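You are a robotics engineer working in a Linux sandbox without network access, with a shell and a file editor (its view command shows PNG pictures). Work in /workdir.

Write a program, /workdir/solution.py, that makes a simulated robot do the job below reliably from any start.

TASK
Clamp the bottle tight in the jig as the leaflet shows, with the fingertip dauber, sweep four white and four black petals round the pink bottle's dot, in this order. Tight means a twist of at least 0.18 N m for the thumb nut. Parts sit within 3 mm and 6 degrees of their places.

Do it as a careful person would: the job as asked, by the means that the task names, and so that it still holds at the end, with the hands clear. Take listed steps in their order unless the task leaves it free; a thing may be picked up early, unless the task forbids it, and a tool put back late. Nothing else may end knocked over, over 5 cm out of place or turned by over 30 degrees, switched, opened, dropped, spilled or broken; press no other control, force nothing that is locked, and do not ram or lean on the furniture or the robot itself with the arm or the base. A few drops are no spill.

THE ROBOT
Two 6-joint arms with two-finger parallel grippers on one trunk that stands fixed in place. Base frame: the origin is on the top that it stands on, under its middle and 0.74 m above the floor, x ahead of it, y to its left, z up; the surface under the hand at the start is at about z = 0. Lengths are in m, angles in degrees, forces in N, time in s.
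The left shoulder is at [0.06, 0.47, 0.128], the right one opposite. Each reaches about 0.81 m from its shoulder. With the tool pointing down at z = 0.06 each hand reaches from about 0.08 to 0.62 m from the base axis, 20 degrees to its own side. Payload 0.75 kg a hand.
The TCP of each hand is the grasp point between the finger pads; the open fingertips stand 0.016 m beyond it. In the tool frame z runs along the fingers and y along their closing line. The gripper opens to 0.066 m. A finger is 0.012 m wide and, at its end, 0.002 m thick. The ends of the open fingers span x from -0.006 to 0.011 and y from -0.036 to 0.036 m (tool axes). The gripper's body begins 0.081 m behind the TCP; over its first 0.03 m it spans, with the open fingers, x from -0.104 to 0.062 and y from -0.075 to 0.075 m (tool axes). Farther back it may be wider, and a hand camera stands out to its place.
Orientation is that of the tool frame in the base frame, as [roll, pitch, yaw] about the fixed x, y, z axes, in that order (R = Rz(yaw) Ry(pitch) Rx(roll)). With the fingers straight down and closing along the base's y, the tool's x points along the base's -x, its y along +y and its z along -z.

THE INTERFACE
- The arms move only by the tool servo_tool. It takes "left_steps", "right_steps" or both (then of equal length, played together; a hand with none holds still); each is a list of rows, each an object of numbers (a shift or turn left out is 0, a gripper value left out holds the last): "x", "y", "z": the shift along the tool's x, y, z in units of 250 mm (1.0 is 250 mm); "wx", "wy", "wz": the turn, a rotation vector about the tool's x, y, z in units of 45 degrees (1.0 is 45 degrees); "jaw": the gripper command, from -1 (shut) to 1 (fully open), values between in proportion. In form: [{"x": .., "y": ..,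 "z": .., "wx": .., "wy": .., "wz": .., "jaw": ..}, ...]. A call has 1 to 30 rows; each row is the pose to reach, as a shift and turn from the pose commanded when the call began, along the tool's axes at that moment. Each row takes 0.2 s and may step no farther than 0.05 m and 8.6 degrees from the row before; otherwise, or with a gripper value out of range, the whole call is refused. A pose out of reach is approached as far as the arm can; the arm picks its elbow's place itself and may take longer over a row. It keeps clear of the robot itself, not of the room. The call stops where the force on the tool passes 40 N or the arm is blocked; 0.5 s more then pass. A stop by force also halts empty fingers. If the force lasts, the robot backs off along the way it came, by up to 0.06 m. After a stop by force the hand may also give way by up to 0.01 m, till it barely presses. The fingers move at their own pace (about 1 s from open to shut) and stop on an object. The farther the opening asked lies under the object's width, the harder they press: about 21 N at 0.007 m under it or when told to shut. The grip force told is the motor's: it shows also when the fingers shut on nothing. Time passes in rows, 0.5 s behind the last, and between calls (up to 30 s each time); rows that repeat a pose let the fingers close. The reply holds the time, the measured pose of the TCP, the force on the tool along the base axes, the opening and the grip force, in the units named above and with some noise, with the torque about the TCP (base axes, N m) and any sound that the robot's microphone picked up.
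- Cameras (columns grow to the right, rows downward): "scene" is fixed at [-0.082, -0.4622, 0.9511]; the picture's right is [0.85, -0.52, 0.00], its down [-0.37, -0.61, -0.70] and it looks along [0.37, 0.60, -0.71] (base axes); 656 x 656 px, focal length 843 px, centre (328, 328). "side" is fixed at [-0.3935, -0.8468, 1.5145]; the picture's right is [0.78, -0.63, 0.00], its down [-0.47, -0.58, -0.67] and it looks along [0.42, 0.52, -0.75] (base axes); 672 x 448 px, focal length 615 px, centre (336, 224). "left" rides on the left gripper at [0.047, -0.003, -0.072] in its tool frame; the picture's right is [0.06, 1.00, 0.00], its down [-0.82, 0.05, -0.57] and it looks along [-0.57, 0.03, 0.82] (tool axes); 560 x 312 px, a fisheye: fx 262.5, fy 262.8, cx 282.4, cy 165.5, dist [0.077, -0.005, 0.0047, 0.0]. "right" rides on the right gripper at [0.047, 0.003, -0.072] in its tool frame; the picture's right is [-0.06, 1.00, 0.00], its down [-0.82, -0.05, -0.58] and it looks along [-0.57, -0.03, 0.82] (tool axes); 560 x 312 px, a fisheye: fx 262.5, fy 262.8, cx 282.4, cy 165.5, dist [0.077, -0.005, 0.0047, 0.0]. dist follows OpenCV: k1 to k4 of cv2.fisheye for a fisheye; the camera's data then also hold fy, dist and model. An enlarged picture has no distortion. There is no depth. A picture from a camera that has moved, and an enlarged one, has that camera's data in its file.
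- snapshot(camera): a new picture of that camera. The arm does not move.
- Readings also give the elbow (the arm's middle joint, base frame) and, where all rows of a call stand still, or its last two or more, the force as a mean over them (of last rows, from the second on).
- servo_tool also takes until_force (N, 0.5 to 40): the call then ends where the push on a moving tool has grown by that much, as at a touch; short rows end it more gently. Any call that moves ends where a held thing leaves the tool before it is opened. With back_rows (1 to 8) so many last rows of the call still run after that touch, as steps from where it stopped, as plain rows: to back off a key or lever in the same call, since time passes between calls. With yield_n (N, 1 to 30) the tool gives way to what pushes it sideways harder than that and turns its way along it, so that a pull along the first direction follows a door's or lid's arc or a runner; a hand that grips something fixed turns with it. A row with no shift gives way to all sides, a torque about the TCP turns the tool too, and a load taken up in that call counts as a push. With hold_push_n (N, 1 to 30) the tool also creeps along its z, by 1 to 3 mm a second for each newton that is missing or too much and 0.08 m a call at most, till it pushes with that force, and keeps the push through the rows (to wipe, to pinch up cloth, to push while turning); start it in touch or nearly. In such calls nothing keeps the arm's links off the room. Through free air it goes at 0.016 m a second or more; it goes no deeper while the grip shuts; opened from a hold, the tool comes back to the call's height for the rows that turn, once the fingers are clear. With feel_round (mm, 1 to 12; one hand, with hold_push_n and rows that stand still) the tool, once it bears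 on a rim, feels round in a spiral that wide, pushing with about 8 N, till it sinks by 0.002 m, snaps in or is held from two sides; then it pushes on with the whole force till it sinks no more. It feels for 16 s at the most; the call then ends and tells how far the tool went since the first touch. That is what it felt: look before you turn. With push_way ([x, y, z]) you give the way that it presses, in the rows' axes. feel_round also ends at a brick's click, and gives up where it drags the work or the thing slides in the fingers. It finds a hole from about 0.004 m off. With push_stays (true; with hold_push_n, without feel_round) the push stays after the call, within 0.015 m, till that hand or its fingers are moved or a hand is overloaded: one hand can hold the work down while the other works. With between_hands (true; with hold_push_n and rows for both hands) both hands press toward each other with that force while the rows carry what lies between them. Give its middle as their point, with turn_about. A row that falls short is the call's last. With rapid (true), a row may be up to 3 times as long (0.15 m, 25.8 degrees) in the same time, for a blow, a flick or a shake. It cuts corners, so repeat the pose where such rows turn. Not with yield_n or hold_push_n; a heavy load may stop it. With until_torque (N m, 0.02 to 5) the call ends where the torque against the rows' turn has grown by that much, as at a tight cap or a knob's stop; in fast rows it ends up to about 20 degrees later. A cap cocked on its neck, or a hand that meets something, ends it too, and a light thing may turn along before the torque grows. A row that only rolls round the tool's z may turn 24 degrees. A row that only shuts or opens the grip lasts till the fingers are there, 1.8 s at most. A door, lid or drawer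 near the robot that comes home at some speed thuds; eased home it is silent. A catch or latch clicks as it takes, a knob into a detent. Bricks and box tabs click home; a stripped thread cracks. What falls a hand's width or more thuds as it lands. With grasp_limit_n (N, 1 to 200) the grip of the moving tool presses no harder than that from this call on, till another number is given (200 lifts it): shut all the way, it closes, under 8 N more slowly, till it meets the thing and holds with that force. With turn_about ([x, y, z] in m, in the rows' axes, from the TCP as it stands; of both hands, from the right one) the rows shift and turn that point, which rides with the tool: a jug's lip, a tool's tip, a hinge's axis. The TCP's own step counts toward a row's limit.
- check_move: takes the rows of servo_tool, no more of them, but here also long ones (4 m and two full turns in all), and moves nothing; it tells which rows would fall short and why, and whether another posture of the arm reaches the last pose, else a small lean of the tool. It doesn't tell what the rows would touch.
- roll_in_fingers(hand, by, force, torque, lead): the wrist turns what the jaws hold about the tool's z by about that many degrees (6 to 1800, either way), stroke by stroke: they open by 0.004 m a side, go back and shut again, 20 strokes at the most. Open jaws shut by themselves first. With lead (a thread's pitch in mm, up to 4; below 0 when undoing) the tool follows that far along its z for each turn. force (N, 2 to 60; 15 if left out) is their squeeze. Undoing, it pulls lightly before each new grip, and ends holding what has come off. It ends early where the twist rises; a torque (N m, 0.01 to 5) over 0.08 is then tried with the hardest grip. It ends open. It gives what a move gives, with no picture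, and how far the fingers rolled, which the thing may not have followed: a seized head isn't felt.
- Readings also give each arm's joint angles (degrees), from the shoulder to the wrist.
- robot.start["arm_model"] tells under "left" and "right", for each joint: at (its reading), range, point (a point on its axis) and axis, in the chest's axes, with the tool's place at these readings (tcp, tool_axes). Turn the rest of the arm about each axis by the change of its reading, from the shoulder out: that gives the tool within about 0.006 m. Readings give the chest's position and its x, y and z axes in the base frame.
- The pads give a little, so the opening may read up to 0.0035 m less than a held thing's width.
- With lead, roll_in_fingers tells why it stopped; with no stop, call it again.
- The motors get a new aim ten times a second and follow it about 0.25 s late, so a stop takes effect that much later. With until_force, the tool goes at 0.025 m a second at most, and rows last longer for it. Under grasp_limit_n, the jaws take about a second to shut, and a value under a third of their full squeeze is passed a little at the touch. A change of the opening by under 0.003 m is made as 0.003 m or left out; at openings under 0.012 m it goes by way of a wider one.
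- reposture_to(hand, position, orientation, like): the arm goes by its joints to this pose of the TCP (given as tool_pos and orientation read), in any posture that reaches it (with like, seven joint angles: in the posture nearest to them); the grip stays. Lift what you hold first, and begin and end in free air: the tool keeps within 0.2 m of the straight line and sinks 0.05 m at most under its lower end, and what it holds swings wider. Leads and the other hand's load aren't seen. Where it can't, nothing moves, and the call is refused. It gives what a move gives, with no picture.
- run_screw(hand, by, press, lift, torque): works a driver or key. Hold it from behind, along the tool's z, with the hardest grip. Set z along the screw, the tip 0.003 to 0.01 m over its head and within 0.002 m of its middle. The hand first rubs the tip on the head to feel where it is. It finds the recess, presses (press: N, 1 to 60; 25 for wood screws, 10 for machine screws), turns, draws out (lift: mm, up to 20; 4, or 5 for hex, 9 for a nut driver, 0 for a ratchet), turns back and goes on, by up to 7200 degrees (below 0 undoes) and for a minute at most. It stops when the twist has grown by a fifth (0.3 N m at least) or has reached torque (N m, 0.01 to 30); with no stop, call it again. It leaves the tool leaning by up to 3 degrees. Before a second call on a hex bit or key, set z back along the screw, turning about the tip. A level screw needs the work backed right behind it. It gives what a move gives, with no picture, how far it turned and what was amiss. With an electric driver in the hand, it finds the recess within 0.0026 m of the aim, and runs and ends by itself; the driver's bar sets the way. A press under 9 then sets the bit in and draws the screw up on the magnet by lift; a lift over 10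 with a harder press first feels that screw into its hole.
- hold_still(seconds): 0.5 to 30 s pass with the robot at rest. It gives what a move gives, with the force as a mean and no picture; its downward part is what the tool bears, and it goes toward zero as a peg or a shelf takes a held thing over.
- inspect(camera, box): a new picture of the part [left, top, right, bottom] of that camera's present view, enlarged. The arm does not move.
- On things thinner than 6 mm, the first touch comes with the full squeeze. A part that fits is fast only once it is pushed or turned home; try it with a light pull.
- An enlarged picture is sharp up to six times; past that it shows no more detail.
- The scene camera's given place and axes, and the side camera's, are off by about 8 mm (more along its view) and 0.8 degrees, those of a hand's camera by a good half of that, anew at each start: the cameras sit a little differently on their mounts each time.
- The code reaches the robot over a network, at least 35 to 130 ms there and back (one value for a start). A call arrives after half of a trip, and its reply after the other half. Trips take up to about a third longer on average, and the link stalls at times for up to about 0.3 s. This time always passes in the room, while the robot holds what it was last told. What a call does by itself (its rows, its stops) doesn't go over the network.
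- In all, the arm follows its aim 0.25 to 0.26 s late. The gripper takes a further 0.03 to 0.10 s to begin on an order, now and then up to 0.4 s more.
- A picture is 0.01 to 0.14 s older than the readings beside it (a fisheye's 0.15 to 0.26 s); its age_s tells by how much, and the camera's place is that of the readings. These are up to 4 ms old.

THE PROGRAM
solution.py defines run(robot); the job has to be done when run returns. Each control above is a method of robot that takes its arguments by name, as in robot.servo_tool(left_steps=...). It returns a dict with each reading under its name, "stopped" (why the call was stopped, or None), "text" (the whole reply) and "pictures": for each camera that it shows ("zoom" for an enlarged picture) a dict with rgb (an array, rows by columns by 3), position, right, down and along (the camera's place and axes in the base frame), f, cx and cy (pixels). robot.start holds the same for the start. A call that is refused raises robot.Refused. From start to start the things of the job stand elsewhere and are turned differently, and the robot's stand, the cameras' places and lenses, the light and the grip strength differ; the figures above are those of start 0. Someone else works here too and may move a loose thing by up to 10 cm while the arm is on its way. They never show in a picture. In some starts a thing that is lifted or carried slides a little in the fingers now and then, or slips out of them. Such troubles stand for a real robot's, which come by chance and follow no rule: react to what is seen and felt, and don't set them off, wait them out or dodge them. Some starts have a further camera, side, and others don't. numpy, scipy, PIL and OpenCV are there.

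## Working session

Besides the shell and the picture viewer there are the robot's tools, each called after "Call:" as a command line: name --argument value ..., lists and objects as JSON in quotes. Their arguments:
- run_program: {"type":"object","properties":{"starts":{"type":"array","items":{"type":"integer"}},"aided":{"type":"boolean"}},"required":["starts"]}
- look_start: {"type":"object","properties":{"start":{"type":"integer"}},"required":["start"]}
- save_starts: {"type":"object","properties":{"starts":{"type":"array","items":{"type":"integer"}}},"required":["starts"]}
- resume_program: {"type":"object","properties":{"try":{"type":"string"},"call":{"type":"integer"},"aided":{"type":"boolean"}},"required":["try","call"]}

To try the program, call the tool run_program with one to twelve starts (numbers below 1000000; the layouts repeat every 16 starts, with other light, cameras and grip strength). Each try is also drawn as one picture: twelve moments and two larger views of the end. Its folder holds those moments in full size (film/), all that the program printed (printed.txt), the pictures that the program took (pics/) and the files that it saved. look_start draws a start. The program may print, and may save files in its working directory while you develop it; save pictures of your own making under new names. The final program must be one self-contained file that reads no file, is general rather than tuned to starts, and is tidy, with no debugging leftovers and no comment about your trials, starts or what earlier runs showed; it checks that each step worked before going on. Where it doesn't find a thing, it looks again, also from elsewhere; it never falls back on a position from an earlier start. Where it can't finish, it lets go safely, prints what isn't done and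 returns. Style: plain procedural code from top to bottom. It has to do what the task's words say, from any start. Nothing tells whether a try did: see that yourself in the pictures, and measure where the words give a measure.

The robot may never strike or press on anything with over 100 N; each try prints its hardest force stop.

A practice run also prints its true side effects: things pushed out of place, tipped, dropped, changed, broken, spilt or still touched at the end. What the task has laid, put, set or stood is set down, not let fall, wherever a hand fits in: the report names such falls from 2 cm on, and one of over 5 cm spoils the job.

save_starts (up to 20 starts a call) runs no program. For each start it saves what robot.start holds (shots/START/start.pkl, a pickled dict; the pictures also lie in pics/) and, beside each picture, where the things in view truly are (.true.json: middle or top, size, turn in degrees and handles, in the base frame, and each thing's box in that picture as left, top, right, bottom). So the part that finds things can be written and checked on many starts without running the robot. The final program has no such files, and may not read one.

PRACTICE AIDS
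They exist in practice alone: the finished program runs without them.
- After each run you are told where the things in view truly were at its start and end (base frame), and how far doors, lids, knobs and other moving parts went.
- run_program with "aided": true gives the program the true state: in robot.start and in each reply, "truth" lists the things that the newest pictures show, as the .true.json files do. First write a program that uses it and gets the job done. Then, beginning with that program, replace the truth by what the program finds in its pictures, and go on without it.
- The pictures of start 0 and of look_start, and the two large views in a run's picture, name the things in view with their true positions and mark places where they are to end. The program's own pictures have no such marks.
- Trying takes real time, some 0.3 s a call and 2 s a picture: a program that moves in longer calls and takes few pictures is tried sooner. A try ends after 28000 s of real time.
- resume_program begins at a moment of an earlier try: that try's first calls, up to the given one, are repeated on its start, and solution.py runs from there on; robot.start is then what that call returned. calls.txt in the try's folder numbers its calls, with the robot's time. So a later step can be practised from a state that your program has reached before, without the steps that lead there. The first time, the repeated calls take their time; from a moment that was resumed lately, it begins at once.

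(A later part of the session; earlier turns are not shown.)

```bash
cd /workdir; cat src/e_plan.py src/f_look.py src/g_find.py
```

```text
# ---------------------------------------------------------------- keeping clear

ROOMY = 0.02      # the distance from everything that long moves keep


def finger_solids(opening, grow):
    sections = (((8.9, -1), (0, 2), 15.5), ((20, -21), (5, 26), -39), ((26, -28), (6, 34), -52), ((20, -28), (8, 34), -80))
    return [solid([(x, side * (opening / 2 + y), z) for xs, ys, z in piece for x in xs for y in ys], grow)
            for side in (1, -1) for piece in (sections[:2], sections[1:])]


@cache
def hand_skin(opening):
    """Points on the fingers, the rail, the camera, the mount opposite it and the wrist, in the tool's frame."""
    body = (((-28, 26), (-75, 75), (-115, -81)), ((35, 62), (-12, 12), (-88, -64)),
            ((-104, -55), (-23, 23), (-140, -98)), ((-32, 32), (-35, 35), (-230, -115)))
    return np.concatenate([skin(finger_solids(opening, 0), 6), skin([block(*ranges) for ranges in body], 13)])


def distance_to(things, clouds):
    """For each cloud of points, its least distance from the things' solids; below zero where it reaches into one."""
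    least = np.full(len(clouds), ROOMY + 0.025)
    points, owners = clouds.reshape(-1, 3), np.repeat(np.arange(len(clouds)), clouds.shape[1])
    low, high = points.min(0), points.max(0)
    for thing in things:
        for body in thing["shape"]["solids"]:
            corners = carry(thing["pose"], body["corners"])
            start, end = corners.min(0) - least.max(), corners.max(0) + least.max()
            if (start < high).all() and (end > low).all():
                near = ((points > start) & (points < end)).all(1)
                gaps = carry(inv(thing["pose"]), points[near]) @ body["planes"][:, :3].T + body["planes"][:, 3]
                np.minimum.at(least, owners[near], gaps.max(1))
    return least


def obstacles(arm, room, *spared):
    """All that the arm must keep off: the fixtures, and the parts but for the held and spared ones."""
    return room["fixtures"] + [part for part in room["parts"] if not any(part is other for other in (arm["load"], *spared))]


def off_foot(points):
    """How far points, given from the arm's foot, are from the space that the robot keeps free round that foot."""
    radius, height = np.hypot(points[..., 0], points[..., 1]), points[..., 2]
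    return np.minimum(np.maximum(radius - 0.106, height - 0.076), np.maximum(radius - 0.068, height - 0.17)).min(-1)


def clearance(arm, room, angles, things, opening, cargo=None):
    """For rows of joint angles, how far the hand, points that it carries and the arm's links are from everything."""
    tools, axes, points = forward(arm, angles)
    true = warp(arm, angles, arm["errors"]) @ tools
    own = hand_skin(round(opening))
    hand = (own if cargo is None else np.concatenate([own, cargo])) @ true[:, :3, :3].transpose(0, 2, 1) + true[:, None, :3, 3]
    own = own @ tools[:, :3, :3].transpose(0, 2, 1) + tools[:, None, :3, 3]
    shoulder, elbow, wrist = points[:, 1], points[:, 2], points[:, 4]
    knee = shoulder + Rotation.from_rotvec(-11.3 * DEG * axes[:, 1]).apply(elbow - shoulder)
    links = np.concatenate([np.linspace(shoulder, knee, 16, axis=1), np.linspace(elbow, wrist, 12, axis=1)], 1)
    upper_arm = np.linalg.norm(own[:, ::5, None] - links[:, None, :12:2], axis=-1).min((1, 2)) - 0.05
    foot_error = arm["errors"][10:] * MM
    return np.min([distance_to(things + room["walls"], hand), distance_to(room["walls"], links + foot_error) - 0.022,
                   hand[..., 2].min(1) + 0.007, upper_arm, off_foot(own - arm["foot"]),
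                   off_foot(hand - arm["foot"] - foot_error) + 0.008], 0)


def cargo_of(arm):
    return carry(arm["grip"], arm["load"]["kind"]["skin"]) if arm["load"] else None


def swing(arm, goal, pace=28.0):
    """A move in which all joints turn evenly to the goal's angles."""
    fine = forward(arm, np.linspace(arm["angles"], goal, 21))[0]
    length, twist = (20 * max(np.linalg.norm(to_vector(inv(a) @ b)[part]) for a, b in zip(fine, fine[1:]))
                     for part in (slice(3), slice(3, 6)))
    shares = eased(np.r_[length, 0, 0, twist, 0, 0], pace if length > 0.08 else pace / 3, 8.0)
    arm["fix"] = np.zeros(6)
    follow(arm, inv(fine[0]) @ forward(arm, arm["angles"] + np.outer(shares, goal - arm["angles"]))[0])


def stations(a, b):
    """Joint angles at short intervals on an even move."""
    return np.linspace(a, b, int(np.abs(b - a)[:5].max() / 1.5 + abs(b - a)[5] / 8) + 3)


def way_out(arm, start, hub, measure):
    """Joint angles on the roomiest short way from start to the hub, found step by step on a lattice."""
    moves = np.array([move for move in product((-1, 0, 1), (-1, 0, 1), (0, 1)) if any(move)])
    least = min(measure(start)[0] - 0.0015, 0.003)
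    hub = np.r_[hub[:5], start[5]]
    queue, visited = [(0.0, 0.0, (0, 0, 0), [tuple(start)])], set()
    while queue and len(visited) < 500:
        _, cost, cell, way = heappop(queue)
        if cell not in visited:
            visited.add(cell)
            here = np.array(way[-1])
            if measure(here)[0] > ROOMY and measure(stations(here, hub)).min() > ROOMY:
                return np.array(way + [hub])
            steps = np.linalg.solve(joint_rates(arm, here), np.c_[moves * 0.012, 0 * moves].T).T * [1, 1, 1, 1, 1, 0]
            gaps = np.minimum(measure(here + steps / 2), measure(here + steps))
            costs = cost + np.linalg.norm(moves, axis=1) * (1 + 4 * (1 - gaps / ROOMY).clip(0) ** 2)
            remaining = np.linalg.norm(forward(arm, here + steps)[0][:, :3, 3] - forward(arm, hub)[0][0, :3, 3], axis=1)
            for k in np.flatnonzero((gaps > least) & in_range(arm, here + steps)):
                heappush(queue, (costs[k] + 2 * remaining[k] / 0.012, costs[k], tuple(cell + moves[k]),
                                 way + [tuple(here + steps[k])]))
    raise Failed("the %s arm finds no clear way" % arm["side"])


def find_way(arm, room, goal):
    """Joint angles to pass on a clear way to the goal: by a hub in free air, with all short cuts that are as safe."""
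    things, cargo = obstacles(arm, room), cargo_of(arm)

    def measure(angles):
        return clearance(arm, room, angles, things, arm["opening"], cargo)

    if measure(stations(arm["angles"], goal)).min() > ROOMY:
        return [goal]
    inward = unit(room["jig"]["pose"][:3, 3] - arm["foot"])
    hub = angles_for(arm, pose(arm["foot"] + 0.33 * inward + [0, 0, 0.25]) @ DOWN)
    way = np.concatenate([way_out(arm, arm["angles"], hub, measure), way_out(arm, goal, hub, measure)[::-1]])
    gaps, passed = measure(way).clip(None, ROOMY), [0]
    while passed[-1] < len(way) - 1:
        for k in range(len(way) - 1, passed[-1], -1):
            cut = stations(way[passed[-1]], way[k])
            nearest = np.linalg.norm(cut[:, None, :3] - way[passed[-1]:k + 1, :3], axis=-1).argmin(1)
            if k == passed[-1] + 1 or (measure(cut) > gaps[passed[-1] + nearest] - 0.002).all():
                passed.append(k)
                break
    debug("way with", len(passed) - 2, "vias; gaps", gaps[passed] / MM)
    return way[passed[1:]]


def travel(arm, room, target, pace=28.0):
    """Goes to a true pose on a clear way."""
    goal = angles_for(arm, target)
    if goal is None:
        raise Failed("a pose is out of the %s arm's reach" % arm["side"])
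    for angles in find_way(arm, room, goal):
        swing(arm, angles, pace)


def go_home(arm, room):
    for angles in find_way(arm, room, arm["home"]):
        swing(arm, angles)

# ---------------------------------------------------------------- looking with a hand's camera

def finger_edges(opening):
    """The edges of the two fingers that the hand's camera sees, in the tool's frame."""
    lines = (((8.9, -0.1, 15.5), (-1, -0.1, 15.5), 0.6), ((-1, -0.1, 15.5), (-14, 3.5, -20), 1.5),
             ((8.9, 1.8, 15.5), (15.2, 15.6, -16), 1.5))
    return [stroke(*[(x, side * (opening / 2 + y), z) for x, y, z in (a, b)], pitch)
            for side in (1, -1) for a, b, pitch in lines]


def snapshot(arm):
    return prepare(arm["robot"].snapshot(camera=arm["side"])["pictures"][arm["side"]])


def enlarged(arm, wide, points, margin=12):
    """An enlarged picture of the part of the hand camera's view that holds these points."""
    pixels = project(wide, carry(inv(hand_pose(arm) @ arm["mount"]), points))
    rows, columns = wide["rgb"].shape[:2]
    low, high = (np.clip(end, 0, [columns, rows]) for end in (pixels.min(0), pixels.max(0)))
    half = np.clip((high - low).max() / 2 + margin, 50, 150)
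    middle = np.clip((low + high) / 2, half, [columns - half, rows - half])
    box = [int(value) for value in np.r_[middle - half, middle + half]]
    return prepare(arm["robot"].inspect(camera=arm["side"], box=box)["pictures"]["zoom"])


def own_blockers(arm, tool):
    """What hides the view from the hand itself: the fingers, and what they hold."""
    blockers = [placed(shape([], finger_solids(arm["opening"], 1.0)), tool)]
    if arm["load"]:
        blockers.append(placed(arm["load"]["shape"], tool @ arm["grip"]))
    return blockers


def find_mount(arm):
    """Finds the camera's place on the hand from how it sees the open and half-open fingers."""
    told = None
    for opening in (FULL_OPENING, 36.0, FULL_OPENING):
        set_opening(arm, opening, 4)
        wide = snapshot(arm)
        fingers = placed(shape(finger_edges(arm["opening"]), []), np.eye(4))
        if told is None:
            told, doubt = inv(arm["read"]) @ wide["told"], np.diag(spread(np.array([4, 4, 6]), 0.35) ** 2)
            A = transfer(told)
            arm["mount"] = inv(search(wide, told, fingers, [], A @ doubt @ A.T, 5000)) @ told
            arm["mount"] = pose(fit([wide], arm["mount"], [fingers], doubt=doubt)[:3, 3], told[:3, :3])
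        near = enlarged(arm, wide, carry(hand_pose(arm), fingers["shape"]["edges"][:, :3]), 0)
        arm["mount"] = fit([wide, near], arm["mount"], [fingers], doubt=doubt, reaches=(4, 3, 2, 2))
        doubt = wide["doubt"] + np.diag(spread(0.2, 0.05) ** 2)
    if fingers["match"] < 0.6:
        raise Failed("the %s camera does not make out its fingers" % arm["side"])


def camera_doubt(arm):
    A = transfer(inv(arm["mount"]))
    return A @ pose_doubt(arm) @ A.T


def sight_jig(arm, room, view, wide_search=False):
    """Finds the tool's true pose from the jig's edges, and adds it to the arm's calibration."""
    jig, tool = room["jig"], hand_pose(arm)
    camera, doubt = tool @ arm["mount"], camera_doubt(arm)
    others = [part for part in room["parts"] if part is not arm["load"]]
    if wide_search:
        A = transfer(inv(jig["pose"]) @ camera)
        seen = search(view, camera, jig, own_blockers(arm, tool) + others, A @ doubt @ A.T, 4000)
        camera = jig["pose"] @ inv(seen) @ camera
    camera = fit([view], camera, [jig], own_blockers(arm, camera @ inv(arm["mount"])) + others, 4 * doubt, (5, 3, 2, 2))
    debug("jig match %.2f of %d" % (jig["match"], jig["count"]), to_vector(inv(tool) @ camera @ inv(arm["mount"])) / spread(1, 1))
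    if jig["match"] < 0.75 or jig["count"] < (200 if wide_search else 60):
        return False
    A = transfer(arm["mount"])
    weight = np.linalg.cholesky(np.linalg.inv(A @ view["doubt"] @ A.T + np.diag(spread(0.5, 0.25) ** 2))).T
    arm["sightings"].append((arm["angles"], arm["read"], camera @ inv(arm["mount"]), weight))
    calibrate(arm)
    correct(arm, camera @ inv(arm["mount"]))
    return True


def sight_load(arm, room, view, mm=3.0, degrees=4.0, roll=0.0):
    """Finds how the held part sits between the fingers. Returns whether it is there."""
    load = placed(arm["load"]["shape"], arm["grip"], (mm, 0.7 + roll / 10, mm), (1.5 + 0.6 * roll, degrees, 1.5))
    others = [thing for thing in room["parts"] + room["fixtures"] if thing is not arm["load"]]
    fingers = own_blockers(arm, np.eye(4))[:1] + [placed(thing["shape"], inv(hand_pose(arm)) @ thing["pose"]) for thing in others]
    load["pose"] = search(view, arm["mount"], load, fingers, np.diag(load["spread"] ** 2), 800)
    fit([view], arm["mount"], [load], fingers, reaches=(4, 3, 2, 2))
    debug("load match %.2f of %d" % (load["match"], load["count"]), to_vector(inv(arm["grip"]) @ load["pose"]) / spread(1, 1))
    keep("load", view, arm["mount"], [load], fingers)
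    if load["match"] > 0.6:
        arm["grip"] = load["pose"]
    return load["match"] > 0.6


def sight_part(arm, room, part, view, mm=6.0, degrees=5.0):
    """Finds a standing part near where it was last seen. Returns whether it is there."""
    tool = hand_pose(arm)
    blockers = own_blockers(arm, tool) + [thing for thing in room["parts"] + room["fixtures"] if thing is not part]
    seen = placed(part["shape"], part["pose"], (mm, mm, 3), (0.7, 0.7, degrees))
    seen["pose"] = search(view, tool @ arm["mount"], seen, blockers, np.diag(seen["spread"] ** 2), 1200)
    fit([view], tool @ arm["mount"], [seen], blockers, reaches=(4, 3, 2, 2))
    debug(part["kind"]["name"], "match %.2f of %d" % (seen["match"], seen["count"]), to_vector(inv(part["pose"]) @ seen["pose"]) / spread(1, 1))
    keep("part", view, tool @ arm["mount"], [seen], blockers)
    if seen["match"] > 0.65:
        part["pose"] = seen["pose"]
    return seen["match"] > 0.65


def aimed(arm, point, distance, yaw, lean=0.0, ahead=-16.0):
    """A tool pose that shows a point at this distance, so many degrees off the camera's axis."""
    R = (turn("z", yaw) @ turn("y", lean) @ DOWN)[:3, :3]
    sight = arm["mount"][:3, :3] @ [0, np.sin(ahead * DEG), np.cos(ahead * DEG)]
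    return pose(np.asarray(point) - R @ (arm["mount"][:3, 3] + distance * sight), R)

# ---------------------------------------------------------------- finding the jig and calibrating on it

CELL = 0.003
MAP_X, MAP_Y = np.meshgrid(np.arange(-0.1, 0.8, CELL), np.arange(-0.8, 0.8, CELL))


def from_above(view, camera, image, z):
    """A picture laid onto the level plane at height z, and which cells of that map it shows."""
    points = carry(inv(camera), np.stack([MAP_X, MAP_Y, np.full_like(MAP_X, z)], -1))
    pixels = project(view, points)
    return sample(image, pixels), in_frame(view, pixels) & (unit(points)[..., 2] > 0.4)


def find_flat(view, camera, shape_of_thing):
    """The pose on the table at which the long edges of a flat thing's top suit the picture best."""
    heights, counts = np.unique(shape_of_thing["edges"][:, 2], return_counts=True)
    edges = shape_of_thing["edges"][shape_of_thing["edges"][:, 2] == heights[counts.argmax()]][::4]
    image, shown = from_above(view, camera, view["image"], edges[0, 2])
    border = int(np.linalg.norm(edges[:, :2], axis=1).max() / CELL) + 2
    maps = np.pad(edge_maps({"image": image}, 1) * shown, ((0, 0), (border, border), (border, border)))
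    rows, columns = MAP_X.shape
    results = []
    for yaw in range(0, 360, 2):
        R = turn("z", yaw)[:3, :3]
        cells, along = np.round(edges[:, :3] @ R.T / CELL).astype(int) + border, edges[:, 3:] @ R.T
        bins = np.round(np.arctan2(-along[:, 0], along[:, 1]) * 8 / np.pi).astype(int) % 8
        merit = sum(maps[k, v:v + rows, u:u + columns] for k, (u, v, _) in zip(bins, cells))
        best = np.unravel_index(merit.argmax(), merit.shape)
        results.append((merit[best], shift(MAP_X[best], MAP_Y[best]) @ turn("z", yaw)))
    return max(results, key=lambda result: result[0])[1]


def find_jig(robot):
    """The jig as one of the fixed cameras shows it."""
    for camera in [name for name in ("scene", "side") if name in robot.start["pictures"]] * 2:
        view = prepare(robot.snapshot(camera=camera)["pictures"][camera])
        jig = placed(jig_shape(), find_flat(view, view["told"], jig_shape()), (30, 30, 0), (0, 0, 3))
        fit([view], view["told"], [jig], doubt=np.diag(spread(8, 0.8) ** 2))
        debug("jig by", camera, jig["match"], jig["pose"][:3, 3] / MM, heading(jig["pose"]))
        if jig["match"] > 0.55:
            return placed(jig["shape"], jig["pose"])
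    raise Failed("the jig was not found")


def jig_views(arm, room):
    """Joint angles at which the hand is above the jig and sees many of its edges, each with their number."""
    jig, lens, rng, views = room["jig"], prepare(arm["robot"].start["pictures"][arm["side"]]), np.random.default_rng(0), []
    for _ in range(250):
        point = carry(jig["pose"], [0, rng.uniform(-0.15, 0.15), 0.018])
        bearing = np.arctan2(*(point - arm["foot"])[1::-1]) / DEG
        tool = aimed(arm, point, rng.uniform(0.24, 0.36), bearing + rng.uniform(-120, 120), rng.uniform(-25, 25))
        tool = pose(tool[:3, 3]) @ turn("z", bearing) @ turn("y", rng.uniform(-15, 10)) @ turn("z", -bearing) @ pose(R=tool[:3, :3])
        above = carry(inv(jig["pose"]), tool[:3, 3])
        angles = angles_for(arm, tool) if abs(above[0]) < 0.11 and above[2] > 0.18 else None
        if angles is not None and angles[1] > -12:
            count = len(visible_edges(lens, tool @ arm["mount"], jig, own_blockers(arm, tool)))
            if count > 330:
                views.append((angles, count))
    return views


def calibrate_on_jig(arm, room):
    """Looks at the jig from many postures, each as unlike the earlier ones as can be."""
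    views, visited = jig_views(arm, room), []
    debug(len(views), "jig views")
    while views and len(visited) < 14 and len(arm["sightings"]) < 7:
        if arm["sightings"]:
            merits = [min(np.linalg.norm((angles - other) * [1, 1, 1, 1, 1, 0.4]) for other in visited)
                      for angles, _ in views]
        else:
            merits = [count for _, count in views]
        angles, _ = views.pop(int(np.argmax(merits)))
        for station in find_way(arm, room, angles):
            swing(arm, station)
        if not visited:
            find_mount(arm)
        visited.append(angles)
        view = snapshot(arm)
        sight_jig(arm, room, view, wide_search=True)
        record("calib", arm, view)
    debug("errors", arm["errors"])
    if len(arm["sightings"]) < 4:
        raise Failed("the %s camera does not make out the jig" % arm["side"])
```

```bash
cd /workdir; cat src/h_handle.py src/i_nuts.py src/j_paint.py
```

```text
# ---------------------------------------------------------------- taking a part

def kind(name, shape_of_part, width, grips):
    """grips are places (x, z) on the part for the fingertips, which close along its y on this width."""
    return {"name": name, "shape": shape_of_part, "skin": skin(shape_of_part["solids"], 8), "width": width, "grips": grips}


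SADDLE = kind("saddle", saddle_shape(), 12, ((24, 25), (32, 33), (-24, 25)))
STOP = kind("end stop", stop_shape(), 12, ((4, 42), (4, 60)))
REST = kind("neck rest", rest_shape(), 20, ((0, 26), (34, 62)))
BOTTLE = kind("bottle", bottle_shape(), 44, ())
BAR = kind("clamp bar", bar_shape(), 20, ((10, 5), (10, 8), (-10, 5), (-10, 8)))
NUT = kind("thumb nut", nut_shape(), 28, ((1, 6),))
RESTAGING = 15      # what it costs, in a grasp's plan, to set a part down once more


def grip_pose(x, z, pitch, tips=TIPS):
    """The tool in the frame of a part that it holds; its camera is on the part's +x side."""
    return shift(x * MM, 0, z * MM) @ turn("z", 180) @ turn("y", pitch) @ DOWN @ inv(tips)


def crampedness(arm, room, things, tool, opening):
    """A cost for working at a tool pose: it grows as room runs out there, just above it and on the way in."""
    way = [angles_for(arm, T) for T in (tool, shift(z=0.025) @ tool, tool @ shift(z=-0.04))]
    if any(angles is None for angles in way):
        return np.inf
    room_left, wrist = clearance(arm, room, np.array(way), things, opening).min() / MM, abs(way[0][5])
    return 3 * max(10 - room_left, 0) + 10 * max(3 - room_left, 0) + wrist / 100 + max(wrist - 155, 0) / 2


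def yaws_of(part):
    return range(0, 360, 30) if part["kind"] is NUT else (0, 180)


def best_turn(arm, room, part, place, grip):
    """The cost of putting a part in its place with this grip, and the turn of the part that keeps it lowest."""
    things, opening = obstacles(arm, room, part), part["kind"]["width"] + 12
    return min((crampedness(arm, room, things, place @ turn("z", yaw) @ grip, opening), yaw) for yaw in yaws_of(part))


def plan_grasp(arm, room, part, place):
    """Chooses how to take a part so that there is room for the hand here and, if possible, at its place.

    Turns the part's frame to suit. Returns the grip and the sideways lean with which to come in.
    """
    grips, opening = part["kind"]["grips"], part["kind"]["width"] + 12
    things = obstacles(arm, room, part)
    rolls = (0,) if part["pose"][2, 3] > 3 * MM else (0, 8, -8, 15, -15, 22, -22, 28, -28)
    choices = sorted((k * 1.5 + abs(pitch) * 0.2 + abs(roll) * 0.4, k, pitch, roll)
                     for k, pitch, roll in product(range(len(grips)), (0, 10, -10, 20, -20, 30, -30), rolls))
    best, put_costs = (90,), {}
    for cost, k, pitch, roll in choices:
        if cost > best[0]:
            break
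        grip = grip_pose(*grips[k], pitch)
        if roll:
            cost += RESTAGING
        else:
            if (k, pitch) not in put_costs:
                put_costs[k, pitch] = min(best_turn(arm, room, part, place, grip)[0], 2 * RESTAGING)
            cost += put_costs[k, pitch]
        for yaw in yaws_of(part) if cost < best[0] else ():
            tool = part["pose"] @ turn("z", yaw) @ grip @ TIPS @ turn("x", roll) @ inv(TIPS)
            best = min(best, (cost + crampedness(arm, room, things, tool, opening), yaw, k, pitch, roll))
    debug("grasp", np.array(best))
    if len(best) == 1:
        raise Failed("there is no room to take the " + part["kind"]["name"])
    _, yaw, k, pitch, roll = best
    part["pose"] = part["pose"] @ turn("z", yaw)
    return grip_pose(*grips[k], pitch) @ TIPS @ turn("x", roll) @ inv(TIPS), roll


def take(arm, room, part, place, rise=0.03):
    """Takes a part up and measures how it sits in the fingers."""
    grip, roll = plan_grasp(arm, room, part, place)
    name, width = part["kind"]["name"], part["kind"]["width"]
    set_opening(arm, width + 12, 4)
    travel(arm, room, part["pose"] @ grip @ shift(z=-0.06))
    for back, mm, degrees, nearer in ((0.06, 6, 5, 0.012), (0.012, 2, 2, 0.0)):
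        if not sight_part(arm, room, part, snapshot(arm), mm, degrees):
            raise Failed("the %s is not where it was" % name)
        settle(arm, part["pose"] @ grip @ shift(z=-back), (2, 1.5, 5), 1.0)
        glide(arm, part["pose"] @ grip @ shift(z=-nearer), 10)
    settle(arm, part["pose"] @ grip, (1.0, 1.0, 1.5), 1.0)
    debug("settled", gap(part["pose"] @ grip, hand_pose(arm)))
    if np.linalg.norm(to_vector(inv(part["pose"] @ grip) @ hand_pose(arm))[:3]) > 5 * MM:
        raise Failed("the hand does not get to the " + name)
    arm["grip"] = inv(hand_pose(arm)) @ part["pose"]
    set_opening(arm, 0, 3)
    debug("closed", arm["opening"], arm["reply"][arm["side"] + "_grip_force"])
    if not width - 5 < arm["opening"] < width + 6:
        raise Failed("the fingers missed the " + name)
    arm["load"] = part
    sight_load(arm, room, snapshot(arm), roll=abs(roll))
    glide(arm, shift(z=rise) @ hand_pose(arm), 8)
    check_load(arm, room, snapshot(arm), roll=abs(roll))


def check_load(arm, room, view, roll=0.0):
    """Measures the held part, if need be with a wider search, and fails if it is gone."""
    if arm["opening"] < arm["load"]["kind"]["width"] - 5 or not (sight_load(arm, room, view, roll=roll)
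                                                               or sight_load(arm, room, view, 6, 12, roll)):
        raise Failed("the %s has slipped in the fingers" % arm["load"]["kind"]["name"])


# ---------------------------------------------------------------- setting a part down

def off_place(arm, place):
    """How far the held part is from a place, in that place's axes."""
    return to_vector(inv(place) @ hand_pose(arm) @ arm["grip"])


def push_down(arm, force, rows=3, **options):
    down = hand_pose(arm)[2, :3] * -1
    reply = play(arm, [{}] * rows, hold_push_n=force, push_way=down.tolist(), **options)
    debug("   push:", reply["stopped"], reply["t"], arm["force"])
    return reply


def draw_back(arm, height):
    """Draws the fingers back along their length until their tips are above a height."""
    for _ in range(4):
        tips = hand_pose(arm) @ TIPS
        if tips[2, 3] < height:
            glide(arm, hand_pose(arm) @ shift(z=(height + 0.008 - tips[2, 3]) / tips[2, 2]), 12)


def let_go(arm, opening):
    """Opens the fingers and draws them back until they are clear of the part."""
    part, arm["load"] = arm["load"], None
    part["pose"] = hand_pose(arm) @ arm["grip"]
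    set_opening(arm, opening, 3)
    draw_back(arm, carry(part["pose"], part["kind"]["skin"])[:, 2].max() + 0.02)


def free_spot(arm, room):
    """The roomiest place on the table near by where the held part can stand and be taken from straight above."""
    part, here = arm["load"], hand_pose(arm)[:3, 3]
    things, opening = obstacles(arm, room), part["kind"]["width"] + 30
    spots = np.array([pose(arm["foot"]) @ turn("z", bearing) @ shift(radius) @ turn("z", yaw) for bearing, radius, yaw
                      in product(range(-85, 10, 6), np.arange(0.22, 0.37, 0.02), range(0, 360, 45))])
    clouds = [np.concatenate([carry(spot, part["kind"]["skin"]), carry(spot @ inv(arm["grip"]), hand_skin(opening)[::4])])
              for spot in spots]
    merits = distance_to(things + room["walls"], np.array(clouds)) - 0.03 * np.linalg.norm(spots[:, :3, 3] - here, axis=1)
    upright = grip_pose(*part["kind"]["grips"][0], 0)
    return min(spots[np.argsort(-merits)[:40]], key=lambda spot: sum(
        crampedness(arm, room, things, spot @ grip, opening) for grip in (inv(arm["grip"]), upright)))


def set_aside(arm, room):
    """Stands the held part on a free spot of the table."""
    part, spot = arm["load"], free_spot(arm, room)
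    debug("set aside at", where(room, spot))
    travel(arm, room, shift(z=0.03) @ spot @ inv(arm["grip"]))
    check_load(arm, room, snapshot(arm))
    settle(arm, shift(z=0.006) @ spot, (4, 4, 2), 1.0, point=arm["grip"])
    push_down(arm, 3, 8)
    debug("down", show(off_place(arm, spot)))
    let_go(arm, part["kind"]["width"] + 12)
    part["pose"] = shift(*part["pose"][:2, 3]) @ turn("z", heading(part["pose"]))


def fetch(arm, room, part, place, rise=0.03):
    """Takes a part with a grip that suits its place, if need be by way of a free spot. Returns the place, turned to suit."""
    for _ in range(3):
        take(arm, room, part, place, rise)
        cost, yaw = best_turn(arm, room, part, place, inv(arm["grip"]))
        debug("fetched", cost, arm["grip"][:3, 2], arm["grip"][:3, 3] / MM)
        if cost < 2 * RESTAGING and abs(arm["grip"][1, 2]) < np.sin(5 * DEG):
            return place @ turn("z", yaw)
        set_aside(arm, room)
    raise Failed("the hand gets no good hold of the " + part["kind"]["name"])


# ---------------------------------------------------------------- putting a part into the jig

def look_at_both(arm, room):
    """Measures the held part and the jig in one picture."""
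    view = snapshot(arm)
    check_load(arm, room, view)
    sight_jig(arm, room, view)
    keep("both", view, hand_pose(arm) @ arm["mount"], [room["jig"]], own_blockers(arm, hand_pose(arm)) + [p for p in room["parts"] if p is not arm["load"]])


def line_up(arm, room, place, mouth):
    """Brings the held part to just above the mouth of its place, so many millimetres up."""
    for height, mm, degrees in ((7, (1.0, 1.0, 2.0), 0.7), (2.5, (0.6, 0.6, 1.2), 0.5)):
        look_at_both(arm, room)
        ok = settle(arm, shift(z=(mouth + height) * MM) @ place, mm, degrees, point=arm["grip"])
        debug("lined up", ok, show(off_place(arm, place)))


def put_in(arm, room, place, mouth):
    """Lowers the held part into its slot or over the studs; where it sticks, lifts it off and begins again."""
    part, above = arm["load"], shift(z=(mouth + 22) * MM) @ place
    travel(arm, room, above @ inv(arm["grip"]))
    for _ in range(4):
        line_up(arm, room, place, mouth)
        push_down(arm, 6, feel_round=3)
        debug("felt", show(off_place(arm, place)))
        for _ in range(4):
            before = off_place(arm, place)[2]
            push_down(arm, 7, 15 if before > 0.01 else 5)
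            if before - off_place(arm, place)[2] < 1.5 * MM:
                break
            debug("pushed", show(off_place(arm, place)))
        look_at_both(arm, room)
        debug("seen", show(off_place(arm, place)))
        if off_place(arm, place)[2] < 3 * MM:
            let_go(arm, part["kind"]["width"] + 12)
            part["pose"] = place
            sight_part(arm, room, part, snapshot(arm), 2, 2)
            return
        glide(arm, shift(z=above[2, 3] - (hand_pose(arm) @ arm["grip"])[2, 3]) @ hand_pose(arm), 6)
    raise Failed("the %s does not go into its place" % part["kind"]["name"])


# ---------------------------------------------------------------- the bottle

CORNER = shift(8.5 * MM, 0, 15 * MM)   # the fingertips' corner, about which the pinched bottle swivels
NECK_PINCH = -28.0


def laid(jig, tilt):
    """The bottle's pose when it lies on the far saddle with its neck raised by so many degrees."""
    forward_by = 0.6 * max(tilt - 7, 0)
    return (jig["pose"] @ shift(0, (forward_by - 111) * MM, (72 + tilt / 15) * MM) @ turn("z", -90) @ turn("y", tilt)
            @ shift(-111 * MM))


def pinched_at(arm):
    return (inv(arm["grip"]) @ CORNER)[0, 3] / MM


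def take_bottle(arm, room, bottle):
    """The body is wider than the grip: the leaning hand pinches the neck, whose end then bears on the palm."""
    grip = grip_pose(NECK_PINCH, 0, 45, CORNER)
    set_opening(arm, FULL_OPENING, 4)
    travel(arm, room, shift(z=0.08) @ bottle["pose"] @ grip)
    for rise, mm in ((0.03, 6), (0.006, 3)):
        view = snapshot(arm)
        sight_jig(arm, room, view)
        sight_part(arm, room, bottle, view, mm, 3)
        glide(arm, shift(z=rise) @ bottle["pose"] @ grip, 10)
    settle(arm, bottle["pose"] @ grip, (1.5, 1.0, 1.5), 1.0)
    set_opening(arm, 0, 3)
    debug("closed", arm["opening"], where(room, bottle["pose"]))
    arm["load"], arm["grip"] = bottle, inv(grip_pose(NECK_PINCH - 1.5, 0, 60, CORNER))
    glide(arm, shift(z=0.075) @ bottle["pose"] @ shift(0.008) @ grip, 6)
    debug("lifted", arm["opening"])
    glide(arm, shift(z=0.13) @ bottle["pose"] @ shift(0.008) @ grip, 8)
    sight_load(arm, room, snapshot(arm))
    debug("held", arm["opening"], pinched_at(arm), gap(inv(grip_pose(NECK_PINCH - 1.5, 0, 60, CORNER)), arm["grip"]))


def lay_bottle(arm, room):
    """Sets the bottle's base into the far saddle, then lowers its neck while the hand comes upright."""
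    jig, bottle = room["jig"], arm["load"]
    glide(arm, shift(z=0.035) @ laid(jig, 20) @ inv(arm["grip"]), 12)
    look_at_both(arm, room)
    settle(arm, shift(z=0.012) @ laid(jig, 20), (2, 2, 3), 1.0, point=arm["grip"])
    debug("over", show(off_place(arm, laid(jig, 20))), arm["opening"], pinched_at(arm));truth(arm["robot"], "pink")
    pinch, start = pinched_at(arm), hand_pose(arm)
    path = [laid(jig, 20 - 12 * s ** 1.5) @ grip_pose(pinch, 0, 60 - 42 * s, CORNER) for s in np.linspace(0, 1, 20)]
    follow(arm, inv(start) @ np.array([shift(z=0.008) @ path[0], shift(z=0.004) @ path[0]] + path))
    arm["grip"] = inv(grip_pose(pinch, 0, 18, CORNER))
    look_at_both(arm, room)
    debug("low", show(off_place(arm, laid(jig, 8))), arm["opening"], pinched_at(arm));truth(arm["robot"], "pink")
    pinch = pinched_at(arm)
    settle(arm, laid(jig, 7) @ grip_pose(pinch, 0, 17, CORNER) @ CORNER, (1, 1, 1.5), 1.5, point=CORNER)
    truth(arm["robot"], "pink")
    arm["grip"] = inv(grip_pose(pinch, 0, 10, CORNER))
    glide(arm, laid(jig, 0) @ inv(arm["grip"]), 3)
    debug("down", show(off_place(arm, laid(jig, 0))), arm["opening"]);truth(arm["robot"], "pink")
    push_down(arm, 4, 6)
    debug("pushed", show(off_place(arm, laid(jig, 0))), arm["opening"]);truth(arm["robot"], "pink")
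    let_go(arm, 62)
    bottle["pose"] = laid(jig, 0)
    view = snapshot(arm)
    sight_jig(arm, room, view)
    sight_part(arm, room, bottle, view, 3, 1);truth(arm["robot"], "pink")

# ---------------------------------------------------------------- the thumb nuts

WRIST_END = 160.0      # degrees either way; the last joint's angle falls as the tool turns clockwise
NUT_SEAT = 106.0
TIGHT, FIRM = 0.25, 0.32      # twists as read, in N m: the wrist's own friction adds about 0.05 to the nut's


def roll(arm, degrees, **options):
    """Turns the tool about its own axis, clockwise as seen from behind."""
    count = int(np.ceil(abs(degrees) / 23))
    return play(arm, [{"wz": float(degrees * k / count / 45)} for k in range(1, count + 1)], **options)


def twist(arm):
    return -arm["read"][:3, 2] @ arm["reply"][arm["side"] + "_moment"]


def over_nut(arm, nut, off_axis=0.0):
    """The upright tool, turned as it is now, with its fingertips beside a nut's rim."""
    turned_nut = pose(nut["pose"][:3, 3]) @ turn("z", heading(hand_pose(arm)))
    return turned_nut @ grip_pose(3.9 - off_axis, 5.5, 0)


def regrip(arm, room, nut, wrist, off_axis=0.0):
    """Opens the fingers round a nut on its stud, turns the wrist back to this angle and takes hold again."""
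    set_opening(arm, 42, 2)
    settle(arm, over_nut(arm, nut), (2, 2, 2), 1.5)
    roll(arm, arm["angles"][5] - wrist)
    height = nut["pose"][2, 3]
    if not sight_part(arm, room, nut, snapshot(arm), 2, 0):
        raise Failed("the thumb nut is not seen on its stud")
    nut["pose"][2, 3] = (2 * height + nut["pose"][2, 3]) / 3
    settle(arm, over_nut(arm, nut, off_axis), (1, 1, 1.2), 1.0)
    set_opening(arm, 0, 2)
    if not 23 < arm["opening"] < 31:
        raise Failed("the fingers missed the thumb nut")


def come_to_nut(arm, room, nut):
    set_opening(arm, 42, 2)
    tool = min((nut["pose"] @ turn("z", yaw) @ grip_pose(3.9, 5.5, 0) for yaw in yaws_of(nut)),
               key=lambda T: crampedness(arm, room, obstacles(arm, room, nut), T, 42))
    travel(arm, room, shift(z=0.04) @ tool)
    view = snapshot(arm)
    sight_jig(arm, room, view)
    if not sight_part(arm, room, nut, view, 2, 0):
        raise Failed("the thumb nut is not seen on its stud")
    settle(arm, shift(z=0.02) @ over_nut(arm, nut), (1.5, 1.5, 4), 1.0)
    glide(arm, over_nut(arm, nut), 8)


def run_down(arm, room, nut):
    """Turns a nut down its stud, stroke by stroke, until it bears on the clamp bar."""
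    for _ in range(14):
        regrip(arm, room, nut, WRIST_END)
        stopped = roll(arm, arm["angles"][5] + WRIST_END, hold_push_n=3, until_torque=0.08)["stopped"]
        lower = nut["pose"][2, 3] - 1.25 * MM * (WRIST_END - arm["angles"][5]) / 360
        nut["pose"][2, 3] = max(lower, (NUT_SEAT - 0.5) * MM)
        debug("stroke to", arm["angles"][5], stopped, lower / MM, arm["reply"]["t"]);truth(arm["robot"], "nut")
        if stopped and lower < (NUT_SEAT + 3) * MM:
            return
    raise Failed("a thumb nut does not run down its stud")


def tighten(arm, room, nut):
    """Turns a nut on in small steps until the twist is firm, or is tight and the fingers give."""
    for attempt in range(4):
        regrip(arm, room, nut, float(np.clip(arm["angles"][5], -90, WRIST_END)), 2.5)
        twists = [0.0]
        while len(twists) < 12 and np.mean(twists[-2:]) < FIRM:
            roll(arm, 3 if twists[-1] > 0.12 else 5)
            twists.append(twist(arm))
        debug("twists", np.array(twists));truth(arm["robot"], "nut")
        if np.convolve(twists, [0.5, 0.5]).max() >= (TIGHT if attempt else FIRM):
            return
    raise Failed("a thumb nut does not get tight")


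def leave_nut(arm):
    set_opening(arm, 42, 2)
    draw_back(arm, (STUD_TOP + 25) * MM)

# ---------------------------------------------------------------- the dauber

DAUBER = kind("dauber", dauber_shape(), 16, ((0, 38),))
DAUBER_GRIP = grip_pose(0, 38, -28)


def facing(arm, point):
    """The upright dauber's pose with its tip at a point, turned so that the hand leans toward the arm's foot."""
    return pose(point) @ turn("z", np.arctan2(*(arm["foot"] - point)[1::-1]) / DEG)


def take_dauber(arm, room, dauber, holder):
    set_opening(arm, 34, 4)
    dauber["pose"] = facing(arm, dauber["pose"][:3, 3])
    travel(arm, room, dauber["pose"] @ shift(0.04, 0, 0.03) @ DAUBER_GRIP)
    for way, mm in (((0.015, 0, 0.005), 6), ((0, 0, 0), 2)):
        view = snapshot(arm)
        sight_part(arm, room, holder, view, mm, 3)
        dauber["pose"] = facing(arm, carry(holder["pose"], [0, 0, 0.004]))
        sight_part(arm, room, dauber, view, 1, 0)
        glide(arm, dauber["pose"] @ shift(*way) @ DAUBER_GRIP, 10)
    settle(arm, dauber["pose"] @ DAUBER_GRIP, (1, 1, 1.5), 1.0)
    arm["grip"] = inv(hand_pose(arm)) @ dauber["pose"]
    set_opening(arm, 0, 3)
    debug("closed", arm["opening"])
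    arm["load"] = dauber
    glide(arm, shift(z=0.05) @ hand_pose(arm), 6)
```

```bash
cd /workdir; cat tools/common.py; echo ------; cat /tmp/x5.py; echo ------; cat /tmp/x8.py; echo -----; cat /tmp/x9.py; cat last.sh zs.py mont.py dev.py; ls runs shots
```

```text
NAMES={'bottle saddle':SADDLE,'end stop':STOP,'neck rest':REST,'clamp bar':BAR,'thumb nut':NUT,'pink bottle':BOTTLE}
TRUE_JIG=shift(0.275,0.11)
def truth_room(robot,room):
    F=room['jig']['pose']@inv(TRUE_JIG)
    room['parts']=[]
    for t in robot.start['truth']:
        if t['name'] in NAMES:
            k=NAMES[t['name']]
            T=shift(t['centre'][0],t['centre'][1],t['foot_top_z'][0])@turn('z',t['yaw']+90) if k is not BOTTLE else shift(*t['centre'])@turn('z',-90)
            room['parts'].append({**placed(k['shape'],F@T),'kind':k})
    room['fixtures']=[room['jig'],placed(rack_shape(),F@shift(0.43,0.41))]
    room['walls']=[placed(shape([],[block((-600,900),(622,900),(-10,900)),block((-600,900),(575,900),(250,900)),solid([(x,y,z) for x,z in((530,0),(610,270),(900,0),(900,270)) for y in(-600,340)]),solid([(x,y,z) for x,z in((580,0),(630,270),(900,0),(900,270)) for y in(340,700)])]),F)]
def survey_views(arm,room):
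    for bearing,radius,lean in((-2,0.27,25),(-22,0.27,25),(-42,0.27,25),(-62,0.27,25),(-82,0.27,25),(-50,0.42,10),(-28,0.42,10),(-5,0.40,10)):
        T=pose(arm['foot']+arm['errors'][10:]*MM)@turn('z',bearing)@shift(radius,0,0.25)@turn('y',lean)@DOWN
        travel(arm,room,T); record('survey',arm,snapshot(arm))
def where(room,T): return gap(room['jig']['pose'],T)
def truth(robot,name,camera='side'):
    if 'truth' not in robot.start: return
    p=robot.snapshot(camera=camera if camera in robot.start['pictures'] else 'scene');print('   TRUTH',[(t['centre'],t['yaw'],t['tilt']) for t in p['truth'] if name in t['name'] and (name!='nut' or t['centre'][2]>.02)])
------
def run(robot):
    robot=Counter(robot)
    left,right=new_arm(robot,'left'),new_arm(robot,'right')
    jig=find_jig(robot)
    room=dict(jig=jig,fixtures=[jig],parts=[],walls=[])
    def save(n): print('=====',n,left['reply']['t']);save_state(n,robot,left=left,right=right,room=room)
    try:
        calibrate_on_jig(right,room);go_home(right,room)
        calibrate_on_jig(left,room)
        truth_room(robot,room)
        J=jig['pose']
        for k,x,y,z,mouth in((SADDLE,0,-105,6,12),(SADDLE,0,-15,6,12),(STOP,0,-154,6,12),(STOP,0,154,6,12),(REST,0,90,18,105),(BOTTLE,0,0,0,0),(BAR,0,90,92,31),(NUT,-36,90,113,10),(NUT,36,90,113,10)):
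            save(k['name'].split()[-1]+str(y+x))
            part=[p for p in room['parts'] if p['kind'] is k and 'done' not in p][0]
            if k is BOTTLE:
                take_bottle(left,room,part);lay_bottle(left,room)
            else:
                place=fetch(left,room,part,J@shift(x*MM,y*MM,z*MM))
                put_in(left,room,place,mouth)
            part['done']=1
            if k is NUT:
                come_to_nut(left,room,part);run_down(left,room,part);tighten(left,room,part);leave_nut(left)
        part=[p for p in room['parts'] if p['kind'] is NUT][0]
        come_to_nut(left,room,part);tighten(left,room,part);leave_nut(left)
        go_home(left,room)
        save('paint')
    except Failed as e: print('FAILED',e)
    finally: dump()

------
def run(robot):
    robot=Counter(robot)
    st=load_state('/workdir/runs/023_start0/state_paint.pkl',robot);arm,room=st['right'],st['room'];J=room['jig']['pose'];F=J@inv(TRUE_JIG)
    try:
        dauber={**placed(DAUBER['shape'],F@shift(.432,-.125,.004)),'kind':DAUBER};holder={**placed(holder_shape(),F@shift(.432,-.125)),'kind':kind('block',holder_shape(),45,())}
        room['parts']+=[dauber,holder]
        take_dauber(arm,room,dauber,holder);sight_load(arm,room,snapshot(arm))
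        def tip(): return (hand_pose(arm)@arm['grip'])[:3,3]
        def touch(f):
            for k in range(6):
                z=tip()[2];push_down(arm,f,4)
                if z-tip()[2]<.4*MM and k: break
        D=carry(F,[.275,.056,.1088])
        def at(a,r=.016):
            x,y=r*np.cos(a*DEG),r*np.sin(a*DEG);return D+[.0418*np.sin(x/.0358),y,.0418*(np.cos(x/.0358)-1)]
        for blob,a0,f,rad in(((.4372,-.3039),-45,2,.016),((.4372,-.3039),135,3,.016),((.4386,-.2526),45,2,.013)):
            W=carry(F,[*blob,.03])
            travel(arm,room,facing(arm,W)@inv(arm['grip']))
            settle(arm,facing(arm,W-[0,0,.012]),(1,1,1),1,point=arm['grip'])
            touch(2);print('dip',tip()/MM);truth(robot,'dauber')
            glide(arm,shift(z=.03)@hand_pose(arm),8)
            travel(arm,room,facing(arm,D+[0,0,.03])@inv(arm['grip']))
            v=snapshot(arm);sight_jig(arm,room,v);sight_load(arm,room,v)
            settle(arm,facing(arm,at(a0,rad)+[0,0,.003]),(1,1,1),1,point=arm['grip'])
            touch(f);print((tip()-at(a0,rad))/MM);truth(robot,'dauber')
            for a in range(a0+10,a0+95,10):
                T=hand_pose(arm);step=T[:3,:3].T@((at(a,rad)-tip())*[1,1,0])
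                r=play(arm,[row(np.r_[step,0,0,0])],hold_push_n=f,push_way=(-T[2,:3]).tolist())
                print(a,r['t'],(tip()-at(a,rad))/MM,arm['force'])
            truth(robot,'dauber')
            glide(arm,shift(z=.03)@hand_pose(arm),8)
            glide(arm,facing(arm,D+[.012,.03,.025])@inv(arm['grip']),8)
            v=snapshot(arm);sight_load(arm,room,v);record('z',arm,enlarged(arm,v,np.array([D+.03,D-.03]),0))
    except Failed as e: print('FAILED',e)
    finally: dump()
-----
def run(robot):
    robot=Counter(robot)
    st=load_state('/workdir/runs/023_start0/state_paint.pkl',robot);arm,room=st['right'],st['room'];J=room['jig']['pose'];F=J@inv(TRUE_JIG)
    dauber={**placed(DAUBER['shape'],F@shift(.432,-.125,.004)),'kind':DAUBER};holder={**placed(holder_shape(),F@shift(.432,-.125)),'kind':kind('block',holder_shape(),45,())}
    room['parts']+=[dauber,holder]
    take_dauber(arm,room,dauber,holder);sight_load(arm,room,snapshot(arm))
    D=carry(F,[.275,.056,.1088])
    travel(arm,room,facing(arm,D+[0,0,.035])@inv(arm['grip']))
    play(arm,[{'x':.004}]);r=play(arm,[{'z':.01}],until_force=0.5);print(r['stopped'])
    C0=arm['read'].copy();C=C0.copy();L=[]
    def go(T,tag,n=1):
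        nonlocal C
        r=play(arm,[row(to_vector(inv(C)@T))]*n);C=T
        L.append(dict(tag=tag,C=C,read=arm['read'],q=arm['angles'],f=r['right_force'],fm=r.get('right_mean force'),m=r['right_moment'],t=r['t']))
    for lap in range(2):
        for a in range(0,360,10): go(shift(.016*np.cos(a*DEG),.016*np.sin(a*DEG))@C0,'circle')
    go(C0,'home')
    for z in list(range(0,14,2))+list(range(14,-14,-2))+list(range(-14,1,2)): go(shift(z=z*MM)@C0,'z')
    for k in range(5): go(C0,'dwell',8)
    for ax in 'xy':
        for z in list(range(0,4))+list(range(4,-4,-1))+list(range(-4,1)): go(C0@shift(z=-.19)@turn(ax,z*.8)@shift(z=.19),'r'+ax)
    for k in range(3): go(C0,'dwell',8)
    pickle.dump((L,{k:v for k,v in arm.items() if k not in('robot','reply')}),open('data.pkl','wb'))
#!/bin/bash
# last.sh [n | dir]: log of the n-th last run
if [ -d "runs/$1" ] && [ -n "$1" ]; then D=runs/$1/; else D=$(ls -d runs/*/ | tail -${1:-1} | head -1); fi; echo $D $(date +%H:%M)
awk '/^   \[k/{printf " %s",$1;next}{printf "\n%s",$0}' ${D}log.txt | sed 's/  */ /g; s/stopped in row [0-9]* (\w* hand): //; s/; the commanded pose is now the measured one//' | cut -c1-170; echo; cat ${D}printed.txt | tail -20
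import sys,pickle,numpy as np,cv2,glob
d=sys.argv[1] if len(sys.argv)>1 else sorted(glob.glob('runs/*'))[-1]
size=int(sys.argv[2]) if len(sys.argv)>2 else 420
R=[r for r in pickle.load(open(d+'/records.pkl','rb')) if r['name']=='z']
c=min(len(R),1300//size);M=np.zeros((size*((len(R)+c-1)//c),size*c,3),np.uint8)
for k,r in enumerate(R): M[k//c*size:k//c*size+size,k%c*size:k%c*size+size]=cv2.resize(r['view']['rgb'],(size,size),interpolation=cv2.INTER_AREA)
cv2.imwrite('/tmp/m.png',M[...,::-1])
import sys
from PIL import Image
def mont(files,out,cols,scale=1.0):
    ims=[Image.open(f).convert('RGB') for f in files]
    ims=[i.resize((int(i.width*scale),int(i.height*scale)),Image.LANCZOS) for i in ims]
    w=max(i.width for i in ims);h=max(i.height for i in ims)
    rows=(len(ims)+cols-1)//cols
    M=Image.new('RGB',(w*cols,h*rows))
    for k,i in enumerate(ims): M.paste(i,((k%cols)*w,(k//cols)*h))
    M.save(out)
if __name__=='__main__':
    mont(sys.argv[4:],sys.argv[1],int(sys.argv[2]),float(sys.argv[3]))
import glob
for f in sorted(glob.glob('/workdir/src/[a-y]_*.py')): exec(compile(open(f).read(),f,'exec'))
exec(open('/workdir/dev_hooks.py').read())
from PIL import Image
def readpose(r,h): return pose(r[h+'_tool_pos'],Rotation.from_euler('xyz',r[h+'_orientation'],degrees=True).as_matrix())
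def tile(ims,out,cols):
    h=max(i.shape[0] for i in ims);w=max(i.shape[1] for i in ims)
    M=np.zeros((h*((len(ims)+cols-1)//cols),w*cols,3),np.uint8)
    for k,i in enumerate(ims): M[(k//cols)*h:(k//cols)*h+i.shape[0],(k%cols)*w:(k%cols)*w+i.shape[1]]=i
    Image.fromarray(M).save(out)
class Fake:
    def __init__(s,n): s.start=pickle.load(open(f'/workdir/shots/{n}/start.pkl','rb'))
    def snapshot(s,camera): return s.start
runs:
001_start0
003_start0
004_start0
004_start3
004_start5
005_start0
005_start1
006_start0
006_start1
007_start0
007_start2
008_start0
008_start2
009_start0
009_start7
010_start0
011_start0
012_start0
013_start0
014_start0
015_start0
016_start0
017_start0
018_start0
019_start0
020_start0
021_start0
022_start0
023_start0
023_start1
024_start0
025_start0
026_start0
027_start0

shots:
0
1
10
11
12
13
14
15
2
3
4
5
6
7
8
9
```

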